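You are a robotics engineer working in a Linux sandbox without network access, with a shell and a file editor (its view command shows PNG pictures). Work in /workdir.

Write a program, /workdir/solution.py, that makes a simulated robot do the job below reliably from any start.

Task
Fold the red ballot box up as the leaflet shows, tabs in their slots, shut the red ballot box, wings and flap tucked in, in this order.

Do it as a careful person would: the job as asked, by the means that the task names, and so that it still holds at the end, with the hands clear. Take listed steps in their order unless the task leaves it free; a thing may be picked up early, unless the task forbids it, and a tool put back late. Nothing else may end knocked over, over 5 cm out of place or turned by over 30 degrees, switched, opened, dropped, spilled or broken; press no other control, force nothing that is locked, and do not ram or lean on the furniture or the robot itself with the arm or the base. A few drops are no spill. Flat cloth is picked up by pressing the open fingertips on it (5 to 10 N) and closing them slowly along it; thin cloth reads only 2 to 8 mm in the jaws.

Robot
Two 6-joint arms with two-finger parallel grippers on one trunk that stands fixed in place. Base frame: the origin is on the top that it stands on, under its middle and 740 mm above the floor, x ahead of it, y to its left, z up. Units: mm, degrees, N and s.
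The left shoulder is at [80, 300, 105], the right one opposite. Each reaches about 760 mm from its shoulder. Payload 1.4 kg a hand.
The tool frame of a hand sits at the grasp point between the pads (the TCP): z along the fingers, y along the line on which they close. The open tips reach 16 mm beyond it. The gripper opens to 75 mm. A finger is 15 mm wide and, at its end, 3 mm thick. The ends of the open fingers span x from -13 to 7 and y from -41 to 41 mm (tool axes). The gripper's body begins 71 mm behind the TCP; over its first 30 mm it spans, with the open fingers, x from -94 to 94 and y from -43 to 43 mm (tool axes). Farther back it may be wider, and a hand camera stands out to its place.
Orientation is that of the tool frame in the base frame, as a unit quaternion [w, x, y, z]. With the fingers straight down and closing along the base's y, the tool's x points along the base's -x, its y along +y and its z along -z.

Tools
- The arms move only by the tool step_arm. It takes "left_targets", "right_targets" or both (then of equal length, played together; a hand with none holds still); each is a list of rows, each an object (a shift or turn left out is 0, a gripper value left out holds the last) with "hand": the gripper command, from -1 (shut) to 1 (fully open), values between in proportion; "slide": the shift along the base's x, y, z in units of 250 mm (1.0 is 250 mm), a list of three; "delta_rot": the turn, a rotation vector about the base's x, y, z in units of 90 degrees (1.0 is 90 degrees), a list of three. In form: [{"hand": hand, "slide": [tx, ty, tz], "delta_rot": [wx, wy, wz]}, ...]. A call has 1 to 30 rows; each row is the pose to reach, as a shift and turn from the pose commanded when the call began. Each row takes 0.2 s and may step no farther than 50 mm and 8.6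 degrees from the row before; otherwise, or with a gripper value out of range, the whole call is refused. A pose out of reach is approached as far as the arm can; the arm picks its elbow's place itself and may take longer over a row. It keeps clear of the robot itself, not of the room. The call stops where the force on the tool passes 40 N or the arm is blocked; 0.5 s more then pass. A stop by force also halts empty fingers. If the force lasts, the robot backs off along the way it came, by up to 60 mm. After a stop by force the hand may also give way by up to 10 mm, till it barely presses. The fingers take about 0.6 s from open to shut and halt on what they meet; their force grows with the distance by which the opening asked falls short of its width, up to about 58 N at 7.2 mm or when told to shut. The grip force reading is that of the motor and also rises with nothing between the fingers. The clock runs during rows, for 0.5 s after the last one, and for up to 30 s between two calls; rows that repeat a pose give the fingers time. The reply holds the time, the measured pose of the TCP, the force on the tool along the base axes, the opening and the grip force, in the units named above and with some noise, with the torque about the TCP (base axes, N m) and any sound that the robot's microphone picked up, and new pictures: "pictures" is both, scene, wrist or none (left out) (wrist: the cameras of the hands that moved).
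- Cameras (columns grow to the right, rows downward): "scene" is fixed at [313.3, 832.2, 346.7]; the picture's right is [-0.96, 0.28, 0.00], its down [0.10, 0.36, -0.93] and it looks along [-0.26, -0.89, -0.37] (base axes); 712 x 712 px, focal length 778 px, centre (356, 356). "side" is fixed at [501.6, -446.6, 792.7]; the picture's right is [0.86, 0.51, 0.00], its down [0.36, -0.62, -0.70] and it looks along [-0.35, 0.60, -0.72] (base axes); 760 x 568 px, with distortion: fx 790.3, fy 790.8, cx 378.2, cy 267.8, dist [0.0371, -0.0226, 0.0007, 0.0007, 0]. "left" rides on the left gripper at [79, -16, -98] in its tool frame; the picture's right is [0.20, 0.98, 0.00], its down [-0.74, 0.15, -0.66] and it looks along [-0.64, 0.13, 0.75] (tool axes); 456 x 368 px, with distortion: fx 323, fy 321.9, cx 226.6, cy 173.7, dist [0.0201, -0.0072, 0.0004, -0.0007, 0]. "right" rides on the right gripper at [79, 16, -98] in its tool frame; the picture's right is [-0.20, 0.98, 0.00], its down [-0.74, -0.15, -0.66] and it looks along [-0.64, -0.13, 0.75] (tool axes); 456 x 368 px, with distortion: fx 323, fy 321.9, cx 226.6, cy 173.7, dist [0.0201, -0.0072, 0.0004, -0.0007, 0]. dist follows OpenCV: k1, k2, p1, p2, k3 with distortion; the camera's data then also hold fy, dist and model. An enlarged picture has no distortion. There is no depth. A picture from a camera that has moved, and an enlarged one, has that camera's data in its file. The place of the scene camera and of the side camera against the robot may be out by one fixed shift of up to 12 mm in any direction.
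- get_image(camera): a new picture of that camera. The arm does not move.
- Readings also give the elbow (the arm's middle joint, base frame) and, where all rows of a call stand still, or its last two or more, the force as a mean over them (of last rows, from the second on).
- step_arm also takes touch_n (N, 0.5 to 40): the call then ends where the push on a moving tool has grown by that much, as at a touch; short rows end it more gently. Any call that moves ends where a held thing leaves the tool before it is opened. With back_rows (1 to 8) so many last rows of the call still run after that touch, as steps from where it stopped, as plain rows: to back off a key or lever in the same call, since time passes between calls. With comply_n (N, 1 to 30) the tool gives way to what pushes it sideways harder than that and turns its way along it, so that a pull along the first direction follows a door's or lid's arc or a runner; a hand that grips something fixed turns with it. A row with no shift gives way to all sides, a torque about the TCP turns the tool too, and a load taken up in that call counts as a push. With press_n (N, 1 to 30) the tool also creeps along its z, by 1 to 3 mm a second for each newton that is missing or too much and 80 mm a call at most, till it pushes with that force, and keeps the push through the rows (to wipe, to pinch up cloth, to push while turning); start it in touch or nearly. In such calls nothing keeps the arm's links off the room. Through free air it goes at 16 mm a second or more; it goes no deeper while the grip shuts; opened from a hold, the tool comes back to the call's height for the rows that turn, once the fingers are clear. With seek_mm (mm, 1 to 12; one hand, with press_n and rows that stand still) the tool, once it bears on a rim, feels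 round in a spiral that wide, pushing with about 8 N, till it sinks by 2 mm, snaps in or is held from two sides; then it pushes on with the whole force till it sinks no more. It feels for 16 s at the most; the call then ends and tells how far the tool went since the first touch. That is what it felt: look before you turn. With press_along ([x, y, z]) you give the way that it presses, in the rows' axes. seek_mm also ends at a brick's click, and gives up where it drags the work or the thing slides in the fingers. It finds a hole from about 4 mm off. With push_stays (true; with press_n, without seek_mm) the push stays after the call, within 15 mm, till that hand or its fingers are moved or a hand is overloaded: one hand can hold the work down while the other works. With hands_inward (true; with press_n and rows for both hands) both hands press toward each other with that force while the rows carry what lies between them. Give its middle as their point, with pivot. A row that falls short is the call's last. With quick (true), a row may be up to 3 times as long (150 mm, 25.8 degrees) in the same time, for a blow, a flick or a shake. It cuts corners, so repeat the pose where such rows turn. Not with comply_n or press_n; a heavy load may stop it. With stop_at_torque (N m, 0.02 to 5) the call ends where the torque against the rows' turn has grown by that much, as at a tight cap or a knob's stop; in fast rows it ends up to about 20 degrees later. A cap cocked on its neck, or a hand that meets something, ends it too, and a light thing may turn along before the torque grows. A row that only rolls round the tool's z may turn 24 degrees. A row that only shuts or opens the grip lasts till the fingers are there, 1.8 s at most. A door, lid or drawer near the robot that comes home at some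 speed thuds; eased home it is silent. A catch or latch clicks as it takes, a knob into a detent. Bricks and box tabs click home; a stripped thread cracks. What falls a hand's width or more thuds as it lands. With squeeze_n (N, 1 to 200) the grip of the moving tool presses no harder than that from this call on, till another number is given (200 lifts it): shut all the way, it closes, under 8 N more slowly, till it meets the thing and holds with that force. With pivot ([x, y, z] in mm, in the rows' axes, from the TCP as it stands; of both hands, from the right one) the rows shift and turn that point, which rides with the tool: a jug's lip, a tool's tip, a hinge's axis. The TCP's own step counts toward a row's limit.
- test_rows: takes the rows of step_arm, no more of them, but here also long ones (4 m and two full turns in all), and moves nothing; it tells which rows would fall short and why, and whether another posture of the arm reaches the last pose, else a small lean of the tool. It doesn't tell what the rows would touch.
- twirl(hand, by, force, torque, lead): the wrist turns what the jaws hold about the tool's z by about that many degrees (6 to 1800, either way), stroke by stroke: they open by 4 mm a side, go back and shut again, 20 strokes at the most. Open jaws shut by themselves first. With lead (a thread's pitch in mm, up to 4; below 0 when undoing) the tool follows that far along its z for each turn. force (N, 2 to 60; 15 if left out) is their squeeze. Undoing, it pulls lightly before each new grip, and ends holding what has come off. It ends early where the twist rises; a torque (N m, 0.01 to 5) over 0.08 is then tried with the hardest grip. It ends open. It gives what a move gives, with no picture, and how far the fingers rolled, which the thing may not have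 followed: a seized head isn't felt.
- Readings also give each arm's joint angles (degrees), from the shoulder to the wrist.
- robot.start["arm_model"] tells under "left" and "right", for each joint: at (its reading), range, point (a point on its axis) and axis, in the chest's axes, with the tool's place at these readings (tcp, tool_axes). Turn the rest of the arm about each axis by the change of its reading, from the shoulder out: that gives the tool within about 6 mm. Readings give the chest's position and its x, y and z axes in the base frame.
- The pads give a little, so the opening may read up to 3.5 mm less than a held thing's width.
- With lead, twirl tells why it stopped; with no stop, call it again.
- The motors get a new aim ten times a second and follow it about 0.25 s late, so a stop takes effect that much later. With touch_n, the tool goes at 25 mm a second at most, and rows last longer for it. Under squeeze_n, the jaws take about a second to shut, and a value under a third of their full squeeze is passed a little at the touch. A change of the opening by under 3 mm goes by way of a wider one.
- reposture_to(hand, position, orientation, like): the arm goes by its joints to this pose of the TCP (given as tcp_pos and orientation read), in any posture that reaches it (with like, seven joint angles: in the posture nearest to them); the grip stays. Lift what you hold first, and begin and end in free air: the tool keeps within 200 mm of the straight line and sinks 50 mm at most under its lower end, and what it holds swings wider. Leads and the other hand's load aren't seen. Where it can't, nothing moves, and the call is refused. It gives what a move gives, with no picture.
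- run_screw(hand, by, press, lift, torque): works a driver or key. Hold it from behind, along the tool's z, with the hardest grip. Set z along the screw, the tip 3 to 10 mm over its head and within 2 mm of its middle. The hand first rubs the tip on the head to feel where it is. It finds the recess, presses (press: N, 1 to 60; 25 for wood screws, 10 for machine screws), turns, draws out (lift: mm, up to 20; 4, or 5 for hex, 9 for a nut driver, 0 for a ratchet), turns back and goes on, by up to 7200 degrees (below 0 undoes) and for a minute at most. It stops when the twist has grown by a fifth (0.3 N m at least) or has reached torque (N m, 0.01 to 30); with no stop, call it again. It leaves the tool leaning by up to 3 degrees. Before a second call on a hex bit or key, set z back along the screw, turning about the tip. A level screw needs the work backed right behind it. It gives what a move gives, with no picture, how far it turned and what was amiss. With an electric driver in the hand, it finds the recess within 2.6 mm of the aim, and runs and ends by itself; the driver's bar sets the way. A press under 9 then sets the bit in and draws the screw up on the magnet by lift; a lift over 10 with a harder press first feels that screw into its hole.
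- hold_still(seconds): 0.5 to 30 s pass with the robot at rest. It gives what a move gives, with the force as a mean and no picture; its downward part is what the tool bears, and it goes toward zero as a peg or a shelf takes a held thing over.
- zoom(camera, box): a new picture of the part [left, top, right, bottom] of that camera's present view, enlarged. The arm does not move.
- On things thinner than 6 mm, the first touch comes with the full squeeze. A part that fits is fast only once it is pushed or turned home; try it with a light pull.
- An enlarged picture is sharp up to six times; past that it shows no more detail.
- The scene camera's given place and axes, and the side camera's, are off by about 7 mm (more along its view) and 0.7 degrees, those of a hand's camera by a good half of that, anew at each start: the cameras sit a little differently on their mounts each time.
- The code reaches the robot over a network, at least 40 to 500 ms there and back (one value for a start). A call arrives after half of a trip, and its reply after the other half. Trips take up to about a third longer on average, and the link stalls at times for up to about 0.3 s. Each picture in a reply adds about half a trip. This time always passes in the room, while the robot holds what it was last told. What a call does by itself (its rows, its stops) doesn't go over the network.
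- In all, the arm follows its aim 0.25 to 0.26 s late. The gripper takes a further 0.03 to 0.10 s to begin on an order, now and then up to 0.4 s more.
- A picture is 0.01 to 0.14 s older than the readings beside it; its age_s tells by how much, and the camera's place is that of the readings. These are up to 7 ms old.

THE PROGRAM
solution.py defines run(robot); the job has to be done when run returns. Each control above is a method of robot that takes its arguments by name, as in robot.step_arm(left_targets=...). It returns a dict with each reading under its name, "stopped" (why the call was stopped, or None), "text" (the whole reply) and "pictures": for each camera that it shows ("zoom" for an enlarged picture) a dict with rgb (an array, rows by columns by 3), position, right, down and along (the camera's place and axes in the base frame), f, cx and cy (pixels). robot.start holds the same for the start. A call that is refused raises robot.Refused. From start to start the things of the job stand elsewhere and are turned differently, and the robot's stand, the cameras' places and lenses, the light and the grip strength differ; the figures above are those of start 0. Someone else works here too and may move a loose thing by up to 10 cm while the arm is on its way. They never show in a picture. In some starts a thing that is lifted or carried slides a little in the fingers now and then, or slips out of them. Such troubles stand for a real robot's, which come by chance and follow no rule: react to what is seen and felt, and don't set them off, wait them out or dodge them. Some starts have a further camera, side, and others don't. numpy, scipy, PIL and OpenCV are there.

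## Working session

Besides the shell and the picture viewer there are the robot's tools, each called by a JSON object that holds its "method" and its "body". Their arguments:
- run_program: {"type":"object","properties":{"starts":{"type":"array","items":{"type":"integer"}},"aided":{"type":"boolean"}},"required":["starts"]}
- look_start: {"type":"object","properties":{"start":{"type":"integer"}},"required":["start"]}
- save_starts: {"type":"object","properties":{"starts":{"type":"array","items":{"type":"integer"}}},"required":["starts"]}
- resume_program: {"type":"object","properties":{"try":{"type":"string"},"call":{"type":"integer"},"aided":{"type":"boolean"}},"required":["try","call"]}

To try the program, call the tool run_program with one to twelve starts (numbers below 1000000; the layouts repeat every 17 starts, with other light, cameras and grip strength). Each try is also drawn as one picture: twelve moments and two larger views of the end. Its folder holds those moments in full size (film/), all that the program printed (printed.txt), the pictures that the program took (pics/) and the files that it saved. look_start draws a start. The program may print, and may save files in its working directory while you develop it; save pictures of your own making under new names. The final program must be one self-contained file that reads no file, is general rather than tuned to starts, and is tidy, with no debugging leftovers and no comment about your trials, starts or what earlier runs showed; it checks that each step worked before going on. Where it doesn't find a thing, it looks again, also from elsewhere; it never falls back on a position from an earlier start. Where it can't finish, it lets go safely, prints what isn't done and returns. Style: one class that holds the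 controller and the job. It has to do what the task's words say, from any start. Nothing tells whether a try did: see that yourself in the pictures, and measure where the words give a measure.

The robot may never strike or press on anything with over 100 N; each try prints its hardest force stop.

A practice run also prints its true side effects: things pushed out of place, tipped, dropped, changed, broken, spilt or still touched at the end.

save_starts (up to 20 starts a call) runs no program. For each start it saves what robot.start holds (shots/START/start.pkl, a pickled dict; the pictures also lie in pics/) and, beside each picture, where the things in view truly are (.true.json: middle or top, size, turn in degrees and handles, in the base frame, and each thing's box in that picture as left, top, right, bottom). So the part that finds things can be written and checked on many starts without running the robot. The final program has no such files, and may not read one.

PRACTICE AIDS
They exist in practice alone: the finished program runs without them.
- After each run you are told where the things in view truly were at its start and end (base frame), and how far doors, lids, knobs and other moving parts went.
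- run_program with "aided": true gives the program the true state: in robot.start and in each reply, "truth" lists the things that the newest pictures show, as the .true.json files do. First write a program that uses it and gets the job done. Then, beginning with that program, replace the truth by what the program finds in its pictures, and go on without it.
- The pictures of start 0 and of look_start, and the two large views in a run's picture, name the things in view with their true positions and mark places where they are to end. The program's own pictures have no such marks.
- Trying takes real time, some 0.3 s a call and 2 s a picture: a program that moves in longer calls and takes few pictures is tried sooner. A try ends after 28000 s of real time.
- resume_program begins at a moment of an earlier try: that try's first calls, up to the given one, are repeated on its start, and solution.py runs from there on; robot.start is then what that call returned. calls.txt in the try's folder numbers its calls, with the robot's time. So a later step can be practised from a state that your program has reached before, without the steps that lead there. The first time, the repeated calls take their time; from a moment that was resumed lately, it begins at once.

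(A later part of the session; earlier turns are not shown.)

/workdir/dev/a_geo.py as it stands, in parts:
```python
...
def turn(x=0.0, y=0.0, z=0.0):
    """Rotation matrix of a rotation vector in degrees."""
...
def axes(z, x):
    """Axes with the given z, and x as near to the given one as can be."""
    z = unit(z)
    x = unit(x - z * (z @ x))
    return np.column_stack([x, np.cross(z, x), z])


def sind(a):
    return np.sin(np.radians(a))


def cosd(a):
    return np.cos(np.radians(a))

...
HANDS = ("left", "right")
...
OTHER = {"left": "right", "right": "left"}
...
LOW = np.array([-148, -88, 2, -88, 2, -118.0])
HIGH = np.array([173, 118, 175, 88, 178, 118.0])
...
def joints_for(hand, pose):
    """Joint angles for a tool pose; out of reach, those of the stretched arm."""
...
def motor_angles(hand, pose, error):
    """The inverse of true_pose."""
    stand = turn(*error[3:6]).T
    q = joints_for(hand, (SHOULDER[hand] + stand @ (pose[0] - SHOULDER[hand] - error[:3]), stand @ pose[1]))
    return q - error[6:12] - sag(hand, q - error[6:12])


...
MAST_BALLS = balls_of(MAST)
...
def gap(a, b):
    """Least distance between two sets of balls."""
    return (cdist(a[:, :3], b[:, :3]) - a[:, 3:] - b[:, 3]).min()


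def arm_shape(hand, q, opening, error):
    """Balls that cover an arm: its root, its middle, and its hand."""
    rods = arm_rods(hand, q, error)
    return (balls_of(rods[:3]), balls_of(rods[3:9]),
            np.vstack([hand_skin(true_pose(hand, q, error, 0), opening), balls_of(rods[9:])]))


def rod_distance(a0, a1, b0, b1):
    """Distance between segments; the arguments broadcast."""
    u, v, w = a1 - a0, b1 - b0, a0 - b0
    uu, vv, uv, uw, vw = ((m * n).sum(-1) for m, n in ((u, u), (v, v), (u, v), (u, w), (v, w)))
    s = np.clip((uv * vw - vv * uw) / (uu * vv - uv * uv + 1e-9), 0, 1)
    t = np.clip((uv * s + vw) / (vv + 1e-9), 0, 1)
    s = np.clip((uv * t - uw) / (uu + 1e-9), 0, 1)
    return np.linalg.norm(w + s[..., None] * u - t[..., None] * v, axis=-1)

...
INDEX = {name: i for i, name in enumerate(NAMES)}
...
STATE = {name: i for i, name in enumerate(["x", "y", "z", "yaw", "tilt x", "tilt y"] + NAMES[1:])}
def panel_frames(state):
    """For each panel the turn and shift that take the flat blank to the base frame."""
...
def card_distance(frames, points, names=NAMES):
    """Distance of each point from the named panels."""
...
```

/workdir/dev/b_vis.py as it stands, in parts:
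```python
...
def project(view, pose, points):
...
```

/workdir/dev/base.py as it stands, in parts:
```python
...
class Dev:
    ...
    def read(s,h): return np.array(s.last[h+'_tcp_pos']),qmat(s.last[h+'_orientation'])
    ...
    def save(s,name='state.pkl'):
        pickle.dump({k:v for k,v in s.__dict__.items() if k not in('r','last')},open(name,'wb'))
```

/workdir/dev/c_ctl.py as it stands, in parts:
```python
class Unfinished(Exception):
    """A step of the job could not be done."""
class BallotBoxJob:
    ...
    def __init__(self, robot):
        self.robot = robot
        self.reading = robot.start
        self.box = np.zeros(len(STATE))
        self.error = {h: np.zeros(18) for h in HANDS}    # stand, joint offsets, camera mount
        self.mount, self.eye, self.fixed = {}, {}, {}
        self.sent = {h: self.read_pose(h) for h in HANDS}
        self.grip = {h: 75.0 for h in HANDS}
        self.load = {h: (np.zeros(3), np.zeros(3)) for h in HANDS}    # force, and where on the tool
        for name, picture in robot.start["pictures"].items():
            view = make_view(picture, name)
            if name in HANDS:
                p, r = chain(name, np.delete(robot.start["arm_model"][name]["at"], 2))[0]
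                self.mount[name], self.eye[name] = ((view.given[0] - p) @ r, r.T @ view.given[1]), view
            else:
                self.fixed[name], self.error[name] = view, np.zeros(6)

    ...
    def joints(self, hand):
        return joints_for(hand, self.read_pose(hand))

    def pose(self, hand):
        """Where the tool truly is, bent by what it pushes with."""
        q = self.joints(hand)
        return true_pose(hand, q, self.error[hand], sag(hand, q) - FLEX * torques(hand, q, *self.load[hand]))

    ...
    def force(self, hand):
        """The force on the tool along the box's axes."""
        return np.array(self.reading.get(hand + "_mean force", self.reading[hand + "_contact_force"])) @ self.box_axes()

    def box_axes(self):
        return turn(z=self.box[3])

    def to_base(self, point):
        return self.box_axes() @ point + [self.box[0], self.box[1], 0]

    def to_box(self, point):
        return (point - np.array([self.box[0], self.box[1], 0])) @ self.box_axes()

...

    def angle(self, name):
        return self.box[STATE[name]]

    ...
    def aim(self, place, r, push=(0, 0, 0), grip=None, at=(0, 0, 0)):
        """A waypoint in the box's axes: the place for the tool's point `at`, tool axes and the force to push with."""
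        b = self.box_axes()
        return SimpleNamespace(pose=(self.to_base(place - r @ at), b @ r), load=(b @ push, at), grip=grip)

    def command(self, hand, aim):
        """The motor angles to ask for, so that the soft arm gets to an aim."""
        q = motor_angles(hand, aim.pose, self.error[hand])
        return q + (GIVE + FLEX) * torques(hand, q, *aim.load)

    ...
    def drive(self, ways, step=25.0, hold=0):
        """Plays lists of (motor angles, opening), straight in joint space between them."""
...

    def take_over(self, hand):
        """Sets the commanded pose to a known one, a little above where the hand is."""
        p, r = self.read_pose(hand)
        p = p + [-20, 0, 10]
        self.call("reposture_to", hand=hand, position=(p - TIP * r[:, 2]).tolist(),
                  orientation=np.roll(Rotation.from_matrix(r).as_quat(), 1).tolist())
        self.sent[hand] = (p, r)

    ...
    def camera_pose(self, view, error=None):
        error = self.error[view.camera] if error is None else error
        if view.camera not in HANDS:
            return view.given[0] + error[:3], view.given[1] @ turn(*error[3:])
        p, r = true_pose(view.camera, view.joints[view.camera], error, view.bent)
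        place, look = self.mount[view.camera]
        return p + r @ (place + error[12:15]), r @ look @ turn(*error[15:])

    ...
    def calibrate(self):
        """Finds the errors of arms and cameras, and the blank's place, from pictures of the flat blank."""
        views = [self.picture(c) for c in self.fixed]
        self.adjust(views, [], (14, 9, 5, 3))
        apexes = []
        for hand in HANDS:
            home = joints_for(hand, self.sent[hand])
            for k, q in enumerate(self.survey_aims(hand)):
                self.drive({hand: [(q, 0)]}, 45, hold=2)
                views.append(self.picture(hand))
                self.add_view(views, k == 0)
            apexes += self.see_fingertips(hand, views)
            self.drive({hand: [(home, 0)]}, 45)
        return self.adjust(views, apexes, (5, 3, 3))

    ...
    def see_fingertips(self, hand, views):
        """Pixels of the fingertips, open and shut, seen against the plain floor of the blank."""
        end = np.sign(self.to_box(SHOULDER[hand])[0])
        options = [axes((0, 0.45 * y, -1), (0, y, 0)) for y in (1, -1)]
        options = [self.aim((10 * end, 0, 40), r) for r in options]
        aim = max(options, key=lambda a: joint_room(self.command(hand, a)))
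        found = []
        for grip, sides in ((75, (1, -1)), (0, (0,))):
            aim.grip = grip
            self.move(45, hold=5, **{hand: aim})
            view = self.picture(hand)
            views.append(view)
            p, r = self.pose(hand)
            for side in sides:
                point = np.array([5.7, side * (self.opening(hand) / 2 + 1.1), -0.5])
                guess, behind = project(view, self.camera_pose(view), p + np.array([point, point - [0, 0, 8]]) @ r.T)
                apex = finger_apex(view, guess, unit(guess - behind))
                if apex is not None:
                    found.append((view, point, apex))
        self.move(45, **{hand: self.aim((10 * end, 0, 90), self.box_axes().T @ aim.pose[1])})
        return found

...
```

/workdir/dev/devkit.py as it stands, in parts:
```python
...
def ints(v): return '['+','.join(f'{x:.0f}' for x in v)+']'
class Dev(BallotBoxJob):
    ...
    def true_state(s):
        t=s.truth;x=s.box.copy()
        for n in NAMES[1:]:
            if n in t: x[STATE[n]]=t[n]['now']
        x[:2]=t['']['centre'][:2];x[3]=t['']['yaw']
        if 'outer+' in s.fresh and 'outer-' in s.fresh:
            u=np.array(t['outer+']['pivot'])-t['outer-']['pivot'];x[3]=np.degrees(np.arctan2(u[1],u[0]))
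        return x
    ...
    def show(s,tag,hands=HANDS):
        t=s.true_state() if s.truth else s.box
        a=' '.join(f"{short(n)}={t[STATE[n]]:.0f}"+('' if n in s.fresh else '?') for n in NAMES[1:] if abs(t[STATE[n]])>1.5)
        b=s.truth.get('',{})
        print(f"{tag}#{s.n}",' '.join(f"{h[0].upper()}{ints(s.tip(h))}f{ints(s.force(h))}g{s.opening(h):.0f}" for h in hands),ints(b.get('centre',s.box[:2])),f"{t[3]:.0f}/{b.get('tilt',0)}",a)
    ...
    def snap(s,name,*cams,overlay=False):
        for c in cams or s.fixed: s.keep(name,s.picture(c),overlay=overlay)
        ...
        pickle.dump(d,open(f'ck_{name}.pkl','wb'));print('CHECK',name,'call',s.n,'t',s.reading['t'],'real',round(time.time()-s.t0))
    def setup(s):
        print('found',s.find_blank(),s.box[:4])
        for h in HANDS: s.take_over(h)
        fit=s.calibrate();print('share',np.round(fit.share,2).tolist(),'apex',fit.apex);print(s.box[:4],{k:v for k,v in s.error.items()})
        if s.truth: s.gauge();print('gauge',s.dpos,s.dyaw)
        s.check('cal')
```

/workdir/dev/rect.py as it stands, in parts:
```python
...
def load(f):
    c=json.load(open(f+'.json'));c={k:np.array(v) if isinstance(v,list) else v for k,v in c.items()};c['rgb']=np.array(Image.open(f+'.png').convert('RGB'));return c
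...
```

```bash
cd /workdir && python3 - <<'E'
p='dev/a_geo.py';s=open(p).read()
s=s.replace('''def rod_distance(a0, a1, b0, b1):''','''SWEEP = np.array([6, 6, 5.5, 4.5, 3.5, 1.8])  # about how far the hand goes, mm per degree of each joint


def free_way(start, goal, is_free):
    """Joint angles to pass on a free way from start to goal (two growing trees, then short cuts), or None."""
    random = np.random.default_rng(0)

    def reach(a, b, most=np.inf):
        """How far it is free from a toward b."""
        count = int(np.linalg.norm((b - a) * SWEEP) / 14) + 1
        for k in range(count):
            if k >= most or not is_free(a + (b - a) * (k + 1) / count):
                return a + (b - a) * k / count
        return b

    def grow(tree, target, most):
        branch = min(tree, key=lambda way: np.linalg.norm((way[-1] - target) * SWEEP))
        end = reach(branch[-1], target, most)
        if not np.array_equal(end, branch[-1]):
            branch = branch + [end]
            tree.append(branch)
        return branch

    trees, way = [[[start]], [[goal]]], [start, goal] if reach(start, goal) is goal else None
    for k in range(0 if way else 600):
        near = start + (goal - start) * random.uniform() + random.normal(size=6) * (140 + k / 2) / SWEEP
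        one = grow(trees[k % 2], np.clip(near, LOW + 4, HIGH - 4), 10)
        two = grow(trees[1 - k % 2], one[-1], np.inf)
        if np.array_equal(one[-1], two[-1]):
            way = two + one[-2::-1] if k % 2 else one + two[-2::-1]
            break
    if way is None:
        return None
    short, k = [], 0
    while k < len(way) - 1:
        k = next(j for j in range(len(way) - 1, k, -1) if j == k + 1 or reach(way[k], way[j]) is way[j])
        short.append(way[k])
    return short


def rod_distance(a0, a1, b0, b1):''')
open(p,'w').write(s)
p='dev/c_ctl.py';s=open(p).read()
s=s.replace('''    def take_over(self, hand):''','''    def shape(self, hand):
        return np.vstack(arm_shape(hand, self.joints(hand), self.opening(hand), self.error[hand]))

    def rooms(self, hand, q, opening, frames, other):
        """How far an arm keeps from its own root, the mast, the other arm, the table and the card."""
        root, middle, tool = arm_shape(hand, q, opening, self.error[hand])
        outer = np.vstack([middle, tool])
        return np.array([gap(tool, root) + 10, gap(outer, MAST_BALLS), gap(np.vstack([root, outer]), other),
                         (outer[:, 2] - outer[:, 3]).min(), (card_distance(frames, outer[:, :3]) - outer[:, 3]).min()])

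    def travel(self, hand, goal, grip=None, margin=20, hold=0):
        """Takes a hand through free air to an aim or to motor angles."""
        if isinstance(goal, SimpleNamespace):
            goal, grip = motor_angles(hand, goal.pose, self.error[hand]), goal.grip
        start, grip = joints_for(hand, self.sent[hand]), self.grip[hand] if grip is None else grip
        goal, frames, other = np.clip(goal, LOW + 1, HIGH - 1), panel_frames(self.box), self.shape(OTHER[hand])
        opening = max(grip, self.grip[hand])
        ends = [(q, self.rooms(hand, q, opening, frames, other)) for q in (start, goal)]

        def is_free(q):
            need = np.min([room - 3 + 0.1 * np.linalg.norm((q - end) * SWEEP) for end, room in ends], 0)
            return (self.rooms(hand, q, opening, frames, other) > np.minimum(need, margin)).all()

        way = free_way(start, goal, is_free)
        if way is None:
            raise Unfinished(f"there is no free way for the {hand} hand")
        self.load[hand] = np.zeros((2, 3))
        self.drive({hand: [(q, grip) for q in way]}, 45, hold)

    def take_over(self, hand):''')
s=s.replace("self.drive({hand: [(q, 0)]}, 45, hold=2)","self.travel(hand, q, 0, 30, hold=2)").replace("self.drive({hand: [(home, 0)]}, 45)","self.travel(hand, self.home[hand], 0)")
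s=s.replace("            home = joints_for(hand, self.sent[hand])\n","")
s=s.replace("        self.grip = {h: 75.0 for h in HANDS}\n","        self.grip = {h: 75.0 for h in HANDS}\n        self.home = {h: np.array([0, 15, 82, 78, 90, 0.0]) for h in HANDS}\n")
s=s.replace("            self.move(45, hold=5, **{hand: aim})\n","            self.travel(hand, aim, hold=5)\n")
s=s.replace("        self.move(45, **{hand: self.aim((10 * end, 0, 90), self.box_axes().T @ aim.pose[1])})\n","")
s=s.replace('''    def angle(self, name):''','''    def spot(self, panel, point, angles=()):
        """Place and axes of a point of the flat blank, in the box's axes, with some creases at other angles."""
        state = np.r_[np.zeros(6), self.box[6:]]
        for name, value in dict(angles).items():
            state[STATE[name]] = value
        r, p = (part[INDEX[panel]] for part in panel_frames(state))
        return r @ point + p, r

    def angle(self, name):''')
open(p,'w').write(s)
p='dev/devkit.py';s=open(p).read()
s=s.replace("    def setup(s):",'''    def audit(s,hand,aims,tag=''):
        "clearances of aims: joints, root, mast, other arm, table, card"
        other=s.shape(OTHER[hand]);fr=panel_frames(s.box);g=s.grip[hand]
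        for a in aims:
            g=g if a.grip is None else a.grip
            q=motor_angles(hand,a.pose,s.error[hand]);print(tag,ints(s.command(hand,a)),ints(s.rooms(hand,q,g,fr,other)))
    def setup(s):''')
open(p,'w').write(s)
E
cat > dev/off.py <<'E'
"offline run of the built solution.py on an ideal robot (needs a checkpoint blob)"
import sys,numpy as np
G={};exec(open('/workdir/solution.py').read(),G)
from scipy.spatial.transform import Rotation
D=G['Dev']
def call(s,control,**a):
    s.n+=1;r=dict(s.reading);r.update(text='',stopped=None)
    for h in G['HANDS']:
        p,R=s.sent[h];r[h+'_tcp_pos']=p-16*R[:,2];r[h+'_orientation']=np.roll(Rotation.from_matrix(R).as_quat(),1);r[h+'_gripper_width']=s.grip[h]
    s.reading=r;return r
D.call=call;D.snap=lambda *a,**k:None;D.cheat=lambda s:None;D.check=lambda *a:None
old=D.move
def move(s,*a,**k):
    for h in G['HANDS']:
        if h in k: w=k[h] if isinstance(k[h],list) else [k[h]];s.audit(h,w[::max(1,len(w)//3)],h[0])
    old(s,*a,**k)
D.move=move
class R: start={}
G['run'](R())
E
cat > dev/exp.py <<'E'
def run(robot):
    s=Dev(robot);s.home={h:np.array([0,15,82,78,90,0.]) for h in HANDS}
    r=axes((.7,.3,-1),(0,1,0))
    s.travel('right',s.aim((0,0,20),r,grip=0))
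    s.move(hold=1,right=[s.aim((0,0,3),r),s.aim((0,0,3),r,(0,0,-22))]);s.show('pin')
    lam=30;r=axes((-sind(lam),0,-cosd(lam)),(0,1,0));g=30;at=np.array([0,(g/2+1)*np.sign(-r[2,1]),0])
    s.travel('left',s.aim((243,0,15),r,grip=g,at=at))
    s.move(hold=2,left=s.aim((240,0,1),r,(0,0,-4),at=at));s.show('down')
    s.move(10,hold=2,left=s.aim((229,0,1),r,(-9,0,-4),at=at));s.show('push');s.snap('push','side')
    for a in (4,10,20,30,40):
        p,R=s.spot('inner+',(229,0,0),{'outer+':a})
        s.move(8,hold=0,left=s.aim(p,r,R@(-6,0,1),at=at));s.show(f'a{a}',['left'])
    s.snap('lift')
    s.move(left=s.aim(p+(40,0,0),r,at=at));s.show('off')
E
./mk 014_start11 cal && python3 dev/off.py
```

```text
/workdir/runs/014_start11/ck_cal.pkl call 50
r [46,8,135,14,56,60] [184,78,254,6,3]
r [46,13,139,23,75,56] [184,78,254,6,3]
pin#52 L[308,-135,112]f[-1,0,-1]g0 R[-83,-2,-68]f[1,3,-2]g0 [186,17,2] 80/0 
l [-5,5,131,56,63,-17] [32,256,242,3,11]
down#54 L[232,-4,2]f[-1,0,-1]g30 R[-83,-2,-68]f[1,3,-2]g0 [186,17,2] 80/0 
l [-2,4,133,57,52,-12] [30,252,231,3,1]
push#55 L[189,4,18]f[-1,0,-1]g30 R[-83,-2,-68]f[1,3,-2]g0 [186,17,2] 80/0 
l [-2,2,131,62,53,-12] [32,249,230,12,10]
a4#56 L[193,5,30]f[-1,0,-1]g30 [186,17,2] 80/0 
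l [-2,1,129,64,54,-11] [32,245,229,26,23]
a10#57 L[192,5,43]f[-1,0,-1]g30 [186,17,2] 80/0 
l [-0,-2,126,68,54,-10] [36,239,224,48,45]
a20#58 L[189,3,63]f[-1,0,-1]g30 [186,17,2] 80/0 
l [2,-4,123,71,55,-8] [39,235,217,69,66]
a30#59 L[182,1,81]f[-1,0,-1]g30 [186,17,2] 80/0 
l [5,-5,120,73,55,-4] [46,232,208,88,85]
a40#60 L[172,-0,97]f[-1,0,-1]g30 [186,17,2] 80/0 
l [-5,-3,117,78,61,-16] [40,239,245,88,85]
off#61 L[225,0,94]f[-1,0,-1]g30 R[-83,-2,-68]f[1,3,-2]g0 [186,17,2] 80/0 
```

{"method": "resume_program", "body": {"try": "014_start11", "call": 50, "aided": true}}

```text
start 11: the program ran to its end; ended at 135 s after 14 calls; force stops 0; side effects: ballot box is still touched; picture: runs/015_start11/film.png
truly, at the start (base frame, mm): red ballot box middle [186.0, 17.0, 2.0], turned 80.0 degrees; red ballot box right inner wall middle [223.0, 212.0, 2.0], turned to 0.0 degrees (shut 90.0, open 0.0); red ballot box right front ear middle [293.0, 119.0, 2.0], turned to -0.0 degrees (shut 90.0, open 0.0); red ballot box right wall top middle [216.0, 179.0, 2.0], turned to 0.0 degrees (shut 90.0, open 0.0); red ballot box left front ear middle [250.0, -117.0, 2.0], turned to -0.0 degrees (shut 90.0, open 0.0); red ballot box right outer wall middle [210.0, 144.0, 2.0], turned to -0.0 degrees (shut 90.0, open 0.0); red ballot box left inner wall middle [150.0, -179.0, 2.0], turned to 0.0 degrees (shut 90.0, open 0.0); red ballot box left wall top middle [157.0, -146.0, 2.0], turned to 0.0 degrees (shut 90.0, open 0.0); red ballot box left outer wall middle [163.0, -111.0, 2.0], turned to -0.0 degrees (shut 90.0, open 0.0); red ballot box right back ear middle [123.0, 150.0, 2.0], turned to -0.0 degrees (shut 90.0, open 0.0); red ballot box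 front wall middle [273.0, 1.0, 2.0], turned to 0.0 degrees (shut 90.0, open 0.0); red ballot box left back ear middle [80.0, -86.0, 2.0], turned to 0.0 degrees (shut 90.0, open 0.0); red ballot box right lid wing middle [34.0, 157.0, 2.0], turned to 0.0 degrees (shut 90.0, open 0.0); red ballot box back wall middle [100.0, 32.0, 2.0], turned to -0.0 degrees (shut 90.0, open 0.0)
truly, at the end (base frame, mm): red ballot box middle [186.0, 16.0, 2.0], turned 80.0 degrees; red ballot box front wall middle [273.0, 1.0, 2.0], turned to 0.0 degrees (shut 90.0, open 0.0); red ballot box back wall middle [100.0, 32.0, 2.0], turned to 0.0 degrees (shut 90.0, open 0.0); red ballot box right inner wall middle [222.0, 212.0, 3.0], turned to 1.0 degrees (shut 90.0, open 0.0); red ballot box left outer wall middle [163.0, -111.0, 2.0], turned to 0.0 degrees (shut 90.0, open 0.0); red ballot box right wall top middle [216.0, 179.0, 2.0], turned to 1.0 degrees (shut 90.0, open 0.0); red ballot box left front ear middle [250.0, -117.0, 2.0], turned to 0.0 degrees (shut 90.0, open 0.0); red ballot box right outer wall middle [210.0, 144.0, 2.0], turned to 0.1 degrees (shut 90.0, open 0.0); red ballot box left back ear middle [80.0, -86.0, 2.0], turned to 0.0 degrees (shut 90.0, open 0.0); red ballot box left wall top middle [157.0, -146.0, 2.0], turned to -0.0 degrees (shut 90.0, open 0.0); red ballot box right front ear middle [293.0, 119.0, 2.0], turned to 0.0 degrees (shut 90.0, open 0.0); red ballot box right back ear middle [123.0, 150.0, 2.0], turned to 0.0 degrees (shut 90.0, open 0.0); red ballot box lid middle [14.0, 48.0, 2.0], turned to -0.0 degrees (shut 90.0, open 0.0); red ballot box left inner wall middle [150.0, -179.0, 2.0], turned to -0.0 degrees (shut 90.0, open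 0.0); red ballot box left lid wing middle [-5.0, -60.0, 2.0], turned to 0.0 degrees (shut 90.0, open 0.0); red ballot box right lid wing middle [34.0, 157.0, 2.0], turned to -0.0 degrees (shut 90.0, open 0.0)
truly, parts that move: red ballot box right inner wall turns from 90 (shut) to 0 (open) degrees: 0 at the start, 0 to 1 on the way, 1 at the end; red ballot box right front ear turns from 90 (shut) to 0 (open) degrees: -0 at the start, -0 to -0 on the way, 0 at the end; red ballot box right wall top turns from 90 (shut) to 0 (open) degrees: 0 at the start, 0 to 1 on the way, 1 at the end; red ballot box left front ear turns from 90 (shut) to 0 (open) degrees: -0 at the start, -0 to -0 on the way, 0 at the end; red ballot box right outer wall turns from 90 (shut) to 0 (open) degrees: -0 at the start, -0 to 0.1 on the way, 0.1 at the end; red ballot box left inner wall turns from 90 (shut) to 0 (open) degrees: 0 at the start, 0 to 0 on the way, -0 at the end; red ballot box left wall top turns from 90 (shut) to 0 (open) degrees: 0 at the start, 0 to 0 on the way, -0 at the end; red ballot box left outer wall turns from 90 (shut) to 0 (open) degrees: -0 at the start, -0 to -0 on the way, 0 at the end
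pin#52 L[308,-135,112]f[-1,1,-0]g0 R[0,3,8]f[-0,1,24]g0 [186,17,2] 80/0 
down#54 L[232,-5,10]f[2,-0,9]g30 R[0,3,8]f[-0,0,24]g0 [186,17,2] 80/0 
push#55 L[219,-2,9]f[11,-1,4]g31 R[0,3,8]f[-1,1,24]g0 [186,16,2] 80/0 
a4#57 L[202,6,24]f[-0,0,-0]g30 [186,16,2] 80/0 
a10#58 L[195,7,39]f[1,-0,-1]g30 [186,16,2] 80/0 
a20#59 L[190,3,59]f[0,0,0]g30 [186,16,2] 80/0 
a30#60 L[182,2,77]f[-0,0,-0]g30 [186,16,2] 80/0 
a40#61 L[172,0,93]f[0,0,-1]g30 [186,16,2] 80/0 
off#64 L[223,1,93]f[-2,1,0]g30 R[0,3,8]f[-3,-1,25]g0 [186,16,2] 80/0
```

```bash
cd /workdir && ./v 3 600
```

```text
/workdir/runs/015_start11 3
```

View /workdir/pics/m.png

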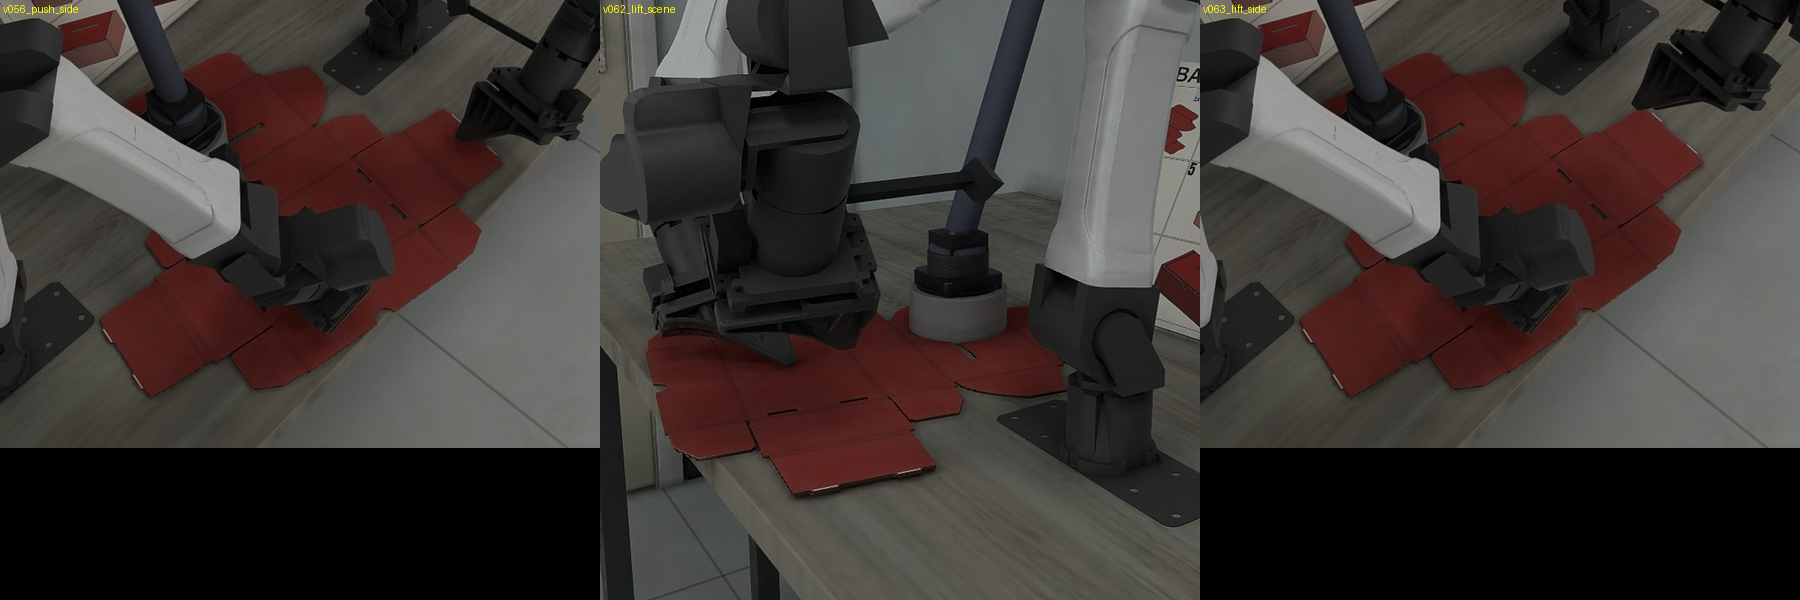

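```bash
cd /workdir && python3 - <<'E'
p='dev/devkit.py';s=open(p).read()
s=s.replace("    def setup(s):",'''    def close(s,name,cam,point,mm=30):
        "zoomed picture round a point given in box axes"
        if cam in HANDS:
            p,r=s.pose(cam);place,look=s.mount[cam];e=s.error[cam];pose=(p+r@(place+e[12:15]),r@look@turn(*e[15:]));v=s.eye[cam]
        else: v=s.fixed[cam];pose=s.camera_pose(v)
        w=s.to_base(np.asarray(point,float));u=project(v,pose,w);h=v.size/v.size[0]*mm*v.focal[0]/np.linalg.norm(w-pose[0]);u=np.clip(u,h,v.size-h)
        r=s.call('zoom',camera=cam,box=[int(x) for x in(*(u-h),*(u+h))])
        im=(255*(r['pictures']['zoom']['rgb']/255.)**.6).astype(np.uint8);Image.fromarray(im).save(f'v{s.n:03d}_{name}_{cam}.jpg',quality=88)
    def point(s,hand,at):
        p,r=s.pose(hand);return s.to_box(p+r@at)
    def setup(s):''')
open(p,'w').write(s)
E
sed -i 's/D.snap=lambda/D.close=D.snap=lambda/' dev/off.py
cat > dev/exp.py <<'E'
def run(robot):
    s=Dev(robot);s.home={h:np.array([0,15,82,78,90,0.]) for h in HANDS}
    r=axes((.7,.3,-1),(0,1,0))
    s.travel('right',s.aim((0,0,20),r,grip=0))
    s.move(hold=1,right=[s.aim((0,0,3),r),s.aim((0,0,3),r,(0,0,-22))]);s.show('pin')
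    def sh(t):
        s.close(t,'left',s.point('left',at),20);R=s.box_axes().T@s.pose('left')[1];print(t,s.point('left',at),s.force('left'),'lean',np.degrees(np.arcsin(-R[0,2])).round(1),'level',np.degrees(np.arcsin(R[2,0])).round(1),[round(s.true_state()[STATE[k]],1) for k in('outer+','top+','inner+')])
    for lam in (15,45):
        r=axes((-sind(lam),0,-cosd(lam)),(0,1,0));g=30;at=np.array([0,(g/2+1)*np.sign(-r[2,1]),0])
        s.travel('left',s.aim((243,0,15),r,grip=g,at=at))
        s.move(hold=2,left=s.aim((240,0,1),r,(0,0,-1),at=at));sh('down')
        s.move(10,hold=2,left=s.aim((229,0,1),r,(-7,0,-1),at=at));sh('push')
        for z in (4,7,11,16):
            s.move(hold=1,left=s.aim((229,0,z),r,(-6,0,0),at=at));sh(f'z{z}')
        s.move(left=s.aim((250,0,30),r,at=at))
E
./mk 014_start11 cal
```

```text
/workdir/runs/014_start11/ck_cal.pkl call 50
```

{"method": "resume_program", "body": {"try": "014_start11", "call": 50, "aided": true}}

```text
start 11: the program ran to its end; ended at 152 s after 30 calls; force stops 0; side effects: ballot box is still touched; picture: runs/016_start11/film.png
truly, at the start (base frame, mm): red ballot box middle [186.0, 17.0, 2.0], turned 80.0 degrees; red ballot box right inner wall middle [223.0, 212.0, 2.0], turned to 0.0 degrees (shut 90.0, open 0.0); red ballot box right front ear middle [293.0, 119.0, 2.0], turned to -0.0 degrees (shut 90.0, open 0.0); red ballot box right wall top middle [216.0, 179.0, 2.0], turned to 0.0 degrees (shut 90.0, open 0.0); red ballot box left front ear middle [250.0, -117.0, 2.0], turned to -0.0 degrees (shut 90.0, open 0.0); red ballot box right outer wall middle [210.0, 144.0, 2.0], turned to -0.0 degrees (shut 90.0, open 0.0); red ballot box left inner wall middle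 [150.0, -179.0, 2.0], turned to 0.0 degrees (shut 90.0, open 0.0); red ballot box left wall top middle [157.0, -146.0, 2.0], turned to 0.0 degrees (shut 90.0, open 0.0); red ballot box left outer wall middle [163.0, -111.0, 2.0], turned to -0.0 degrees (shut 90.0, open 0.0); red ballot box right back ear middle [123.0, 150.0, 2.0], turned to -0.0 degrees (shut 90.0, open 0.0); red ballot box front wall middle [273.0, 1.0, 2.0], turned to 0.0 degrees (shut 90.0, open 0.0); red ballot box left back ear middle [80.0, -86.0, 2.0], turned to 0.0 degrees (shut 90.0, open 0.0); red ballot box right lid wing middle [34.0, 157.0, 2.0], turned to 0.0 degrees (shut 90.0, open 0.0); red ballot box back wall middle [100.0, 32.0, 2.0], turned to -0.0 degrees (shut 90.0, open 0.0)
truly, at the end (base frame, mm): red ballot box middle [186.0, 16.0, 2.0], turned 80.0 degrees; red ballot box right inner wall middle [223.0, 212.0, 2.0], turned to 0.7 degrees (shut 90.0, open 0.0); red ballot box front wall middle [273.0, 0.0, 2.0], turned to 0.0 degrees (shut 90.0, open 0.0); red ballot box back wall middle [100.0, 32.0, 2.0], turned to 0.0 degrees (shut 90.0, open 0.0); red ballot box right wall top middle [216.0, 178.0, 2.0], turned to 0.6 degrees (shut 90.0, open 0.0); red ballot box left outer wall middle [163.0, -112.0, 2.0], turned to 0.0 degrees (shut 90.0, open 0.0); red ballot box right outer wall middle [210.0, 144.0, 2.0], turned to 0.1 degrees (shut 90.0, open 0.0); red ballot box left front ear middle [250.0, -117.0, 2.0], turned to 0.0 degrees (shut 90.0, open 0.0); red ballot box left back ear middle [80.0, -86.0, 2.0], turned to 0.0 degrees (shut 90.0, open 0.0); red ballot box left wall top middle [157.0, -146.0, 2.0], turned to -0.0 degrees (shut 90.0, open 0.0); red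 ballot box right front ear middle [293.0, 119.0, 2.0], turned to 0.0 degrees (shut 90.0, open 0.0); red ballot box right back ear middle [123.0, 150.0, 2.0], turned to 0.0 degrees (shut 90.0, open 0.0); red ballot box lid middle [14.0, 48.0, 2.0], turned to -0.0 degrees (shut 90.0, open 0.0); red ballot box left inner wall middle [150.0, -180.0, 2.0], turned to -0.0 degrees (shut 90.0, open 0.0); red ballot box left lid wing middle [-5.0, -60.0, 2.0], turned to -0.0 degrees (shut 90.0, open 0.0); red ballot box right lid wing middle [34.0, 156.0, 2.0], turned to 0.0 degrees (shut 90.0, open 0.0)
truly, parts that move: red ballot box right inner wall turns from 90 (shut) to 0 (open) degrees: 0 at the start, 0 to 4.2 on the way, 0.7 at the end; red ballot box right front ear turns from 90 (shut) to 0 (open) degrees: -0 at the start, -0 to -0 on the way, 0 at the end; red ballot box right wall top turns from 90 (shut) to 0 (open) degrees: 0 at the start, 0 to 4.2 on the way, 0.6 at the end; red ballot box left front ear turns from 90 (shut) to 0 (open) degrees: -0 at the start, -0 to -0 on the way, 0 at the end; red ballot box right outer wall turns from 90 (shut) to 0 (open) degrees: -0 at the start, -0 to 2.1 on the way, 0.1 at the end; red ballot box left inner wall turns from 90 (shut) to 0 (open) degrees: 0 at the start, 0 to 0 on the way, -0 at the end; red ballot box left wall top turns from 90 (shut) to 0 (open) degrees: 0 at the start, 0 to 0 on the way, -0 at the end; red ballot box left outer wall turns from 90 (shut) to 0 (open) degrees: -0 at the start, -0 to -0 on the way, 0 at the end
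pin#52 L[308,-135,112]f[-1,1,-0]g0 R[0,3,8]f[-1,1,24]g0 [186,17,2] 80/0 
down [242.3  -1.7   3. ] [ 0.4 -0.1  0.5] lean 14.7 level -0.6 [np.float64(0.0), np.float64(-0.0), np.float64(-0.0)]
push [232.7  -1.2   1.2] [ 9.7 -1.1  1.7] lean 14.5 level -0.1 [np.float64(0.0), np.float64(-0.0), np.float64(-0.0)]
z4 [232.5  -0.9   2.1] [ 7.5 -1.1 -1.1] lean 14.4 level -0.2 [np.float64(0.4), np.float64(-0.0), np.float64(-0.0)]
z7 [232.3  -0.6   3.7] [6.6 0.4 0. ] lean 14.4 level -0.3 [np.float64(1.0), np.float64(-0.0), np.float64(-0.0)]
z11 [232.2  -0.6   7.4] [ 6.7 -0.3 -0.3] lean 14.4 level -0.2 [np.float64(1.6), np.float64(1.1), np.float64(0.9)]
z16 [231.5  -0.6  12.6] [ 6.   0.3 -0.6] lean 14.5 level -0.1 [np.float64(2.1), np.float64(2.9), np.float64(2.8)]
down [242.1  -1.7   3. ] [2.8 0.5 3.7] lean 44.6 level -1.0 [np.float64(0.4), np.float64(0.9), np.float64(1.0)]
push [231.5   1.1   1. ] [10.4  0.7  2.1] lean 44.6 level 0.4 [np.float64(0.0), np.float64(0.1), np.float64(0.3)]
z4 [231.5   0.9   0.9] [ 7.2  0.5 -0.2] lean 44.5 level 0.2 [np.float64(0.0), np.float64(0.1), np.float64(0.3)]
z7 [231.3   0.9   1.3] [ 6.8  0.3 -0.6] lean 44.5 level 0.3 [np.float64(0.2), np.float64(0.1), np.float64(0.3)]
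z11 [231.1   1.    5.9] [ 5.7  0.9 -0.6] lean 44.6 level 0.3 [np.float64(1.2), np.float64(1.4), np.float64(1.3)]
z16 [230.2   1.1  13.6] [ 7.2  1.1 -0.3] lean 44.4 level 0.2 [np.float64(1.6), np.float64(4.2), np.float64(4.2)]
```

```bash
cd /workdir && ./v 6 300
```

```text
/workdir/runs/016_start11 12
```

View /workdir/pics/m.png

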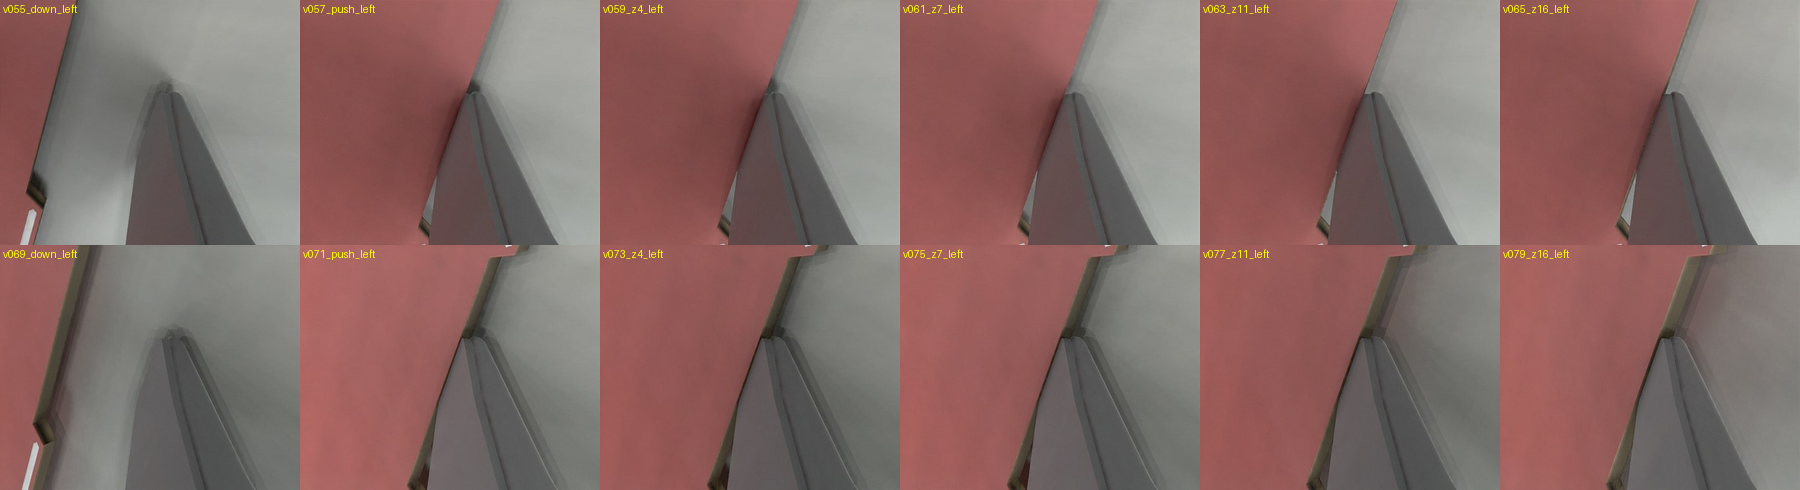

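```bash
cd /workdir && cat > dev/exp.py <<'E'
def run(robot):
    s=Dev(robot);s.home={h:np.array([0,15,82,78,90,0.]) for h in HANDS}
    r=axes((.7,.3,-1),(0,1,0))
    s.travel('right',s.aim((0,0,20),r,grip=0))
    s.move(hold=1,right=[s.aim((0,0,3),r),s.aim((0,0,3),r,(0,0,-22))]);s.show('pin')
    def sh(t,keys):
        s.close(t,'left',s.point('left',at),20);s.snap(t,'scene');print(t,s.point('left',at),s.force('left'),ints([s.true_state()[STATE[k]] for k in keys]))
    lam=20;keys=('outer+','top+','inner+')
    r=axes((-sind(lam),0,-cosd(lam)),(0,1,0));g=30;at=np.array([0,(g/2+1)*np.sign(-r[2,1]),0])
    s.travel('left',s.aim((243,0,15),r,grip=g,at=at))
    s.move(left=s.aim((240,0,1),r,(0,0,-1),at=at))
    s.move(10,hold=2,left=s.aim((230,0,1),r,(-5,0,-1),at=at));sh('push',keys)
    for a0,a1 in ((0,20),(20,40),(40,60)):
        way=[]
        for a in np.linspace(a0,a1,6)[1:]:
            R=turn(y=-a);way.append(s.aim((150,0,1.5)+R@(80,0,0),r,R@(-4,0,min(1.5,a/10)),at=at))
        s.move(left=way);sh(f'a{a1}',keys)
    s.move(left=s.aim((240,0,60),r,at=at));sh('off',keys)
    # wing edge
    keys=('back','lid','wing+')
    r=axes((-sind(lam),0,-cosd(lam)),(0,1,0))
    for x in ((0,1,0),(0,-1,0)):
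        r=axes((-sind(lam),0,-cosd(lam)),x);s.audit('left',[s.aim((150,185,5),r,at=at),s.aim((150,80,5),r,at=at)])
E
./mk 014_start11 cal
```

```text
/workdir/runs/014_start11/ck_cal.pkl call 50
```

{"method": "resume_program", "body": {"try": "014_start11", "call": 50, "aided": true}}

```text
start 11: the program ran to its end; ended at 137 s after 19 calls; force stops 0; side effects: ballot box is still touched; picture: runs/017_start11/film.png
truly, at the start (base frame, mm): red ballot box middle [186.0, 17.0, 2.0], turned 80.0 degrees; red ballot box right inner wall middle [223.0, 212.0, 2.0], turned to 0.0 degrees (shut 90.0, open 0.0); red ballot box right front ear middle [293.0, 119.0, 2.0], turned to -0.0 degrees (shut 90.0, open 0.0); red ballot box right wall top middle [216.0, 179.0, 2.0], turned to 0.0 degrees (shut 90.0, open 0.0); red ballot box left front ear middle [250.0, -117.0, 2.0], turned to -0.0 degrees (shut 90.0, open 0.0); red ballot box right outer wall middle [210.0, 144.0, 2.0], turned to -0.0 degrees (shut 90.0, open 0.0); red ballot box left inner wall middle [150.0, -179.0, 2.0], turned to 0.0 degrees (shut 90.0, open 0.0); red ballot box left wall top middle [157.0, -146.0, 2.0], turned to 0.0 degrees (shut 90.0, open 0.0); red ballot box left outer wall middle [163.0, -111.0, 2.0], turned to -0.0 degrees (shut 90.0, open 0.0); red ballot box right back ear middle [123.0, 150.0, 2.0], turned to -0.0 degrees (shut 90.0, open 0.0); red ballot box front wall middle [273.0, 1.0, 2.0], turned to 0.0 degrees (shut 90.0, open 0.0); red ballot box left back ear middle [80.0, -86.0, 2.0], turned to 0.0 degrees (shut 90.0, open 0.0); red ballot box right lid wing middle [34.0, 157.0, 2.0], turned to 0.0 degrees (shut 90.0, open 0.0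); red ballot box back wall middle [100.0, 32.0, 2.0], turned to -0.0 degrees (shut 90.0, open 0.0)
truly, at the end (base frame, mm): red ballot box middle [186.0, 17.0, 2.0], turned 80.0 degrees; red ballot box right inner wall middle [223.0, 212.0, 2.0], turned to 0.2 degrees (shut 90.0, open 0.0); red ballot box front wall middle [273.0, 1.0, 2.0], turned to 0.0 degrees (shut 90.0, open 0.0); red ballot box back wall middle [100.0, 33.0, 2.0], turned to 0.0 degrees (shut 90.0, open 0.0); red ballot box right wall top middle [216.0, 179.0, 2.0], turned to 0.3 degrees (shut 90.0, open 0.0); red ballot box left outer wall middle [163.0, -111.0, 2.0], turned to 0.0 degrees (shut 90.0, open 0.0); red ballot box right outer wall middle [210.0, 144.0, 2.0], turned to 0.3 degrees (shut 90.0, open 0.0); red ballot box left front ear middle [250.0, -117.0, 2.0], turned to 0.0 degrees (shut 90.0, open 0.0); red ballot box left back ear middle [80.0, -86.0, 2.0], turned to 0.0 degrees (shut 90.0, open 0.0); red ballot box left wall top middle [157.0, -146.0, 2.0], turned to -0.0 degrees (shut 90.0, open 0.0); red ballot box right front ear middle [293.0, 119.0, 2.0], turned to 0.0 degrees (shut 90.0, open 0.0); red ballot box right back ear middle [123.0, 150.0, 2.0], turned to 0.0 degrees (shut 90.0, open 0.0); red ballot box lid middle [14.0, 48.0, 2.0], turned to -0.0 degrees (shut 90.0, open 0.0); red ballot box left inner wall middle [150.0, -179.0, 2.0], turned to -0.0 degrees (shut 90.0, open 0.0); red ballot box left lid wing middle [-5.0, -60.0, 2.0], turned to -0.0 degrees (shut 90.0, open 0.0); red ballot box right lid wing middle [34.0, 157.0, 2.0], turned to -0.0 degrees (shut 90.0, open 0.0)
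truly, parts that move: red ballot box right inner wall turns from 90 (shut) to 0 (open) degrees: 0 at the start, 0 to 0.2 on the way, 0.2 at the end; red ballot box right front ear turns from 90 (shut) to 0 (open) degrees: -0 at the start, -0 to -0 on the way, 0 at the end; red ballot box right wall top turns from 90 (shut) to 0 (open) degrees: 0 at the start, -0.1 to 0.3 on the way, 0.3 at the end; red ballot box left front ear turns from 90 (shut) to 0 (open) degrees: -0 at the start, -0 to -0 on the way, 0 at the end; red ballot box right outer wall turns from 90 (shut) to 0 (open) degrees: -0 at the start, -0 to 0.3 on the way, 0.3 at the end; red ballot box left inner wall turns from 90 (shut) to 0 (open) degrees: 0 at the start, 0 to 0 on the way, -0 at the end; red ballot box left wall top turns from 90 (shut) to 0 (open) degrees: 0 at the start, 0 to 0 on the way, -0 at the end; red ballot box left outer wall turns from 90 (shut) to 0 (open) degrees: -0 at the start, -0 to -0 on the way, 0 at the end
pin#52 L[308,-135,112]f[-1,1,-0]g0 R[-0,2,8]f[-0,1,24]g0 [186,17,2] 80/0 
push [230.8  -0.2   3. ] [ 7.6 -0.7  4.7] [0,-0,-0]
a20 [211.3   3.4  30.1] [-0.3  0.4 -1.7] [0,0,0]
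a40 [198.8   0.9  52.3] [ 0.7  0.4 -0.4] [0,0,0]
a60 [181.7  -0.1  67.4] [ 0.4  0.9 -1.9] [0,0,0]
off [239.7  -0.7  58.6] [-0.2  2.  -0.3] [0,0,0]
 [58,-56,160,65,76,52] [-25,119,165,7,7]
 [30,-22,148,51,71,22] [19,146,131,6,4]
 [161,-64,162,74,108,-29] [-28,150,230,-4,8]
 [30,-52,161,68,71,-157] [-28,156,167,-4,5]
```

```bash
cd /workdir && ./v 6 300
```

```text
/workdir/runs/017_start11 10
```

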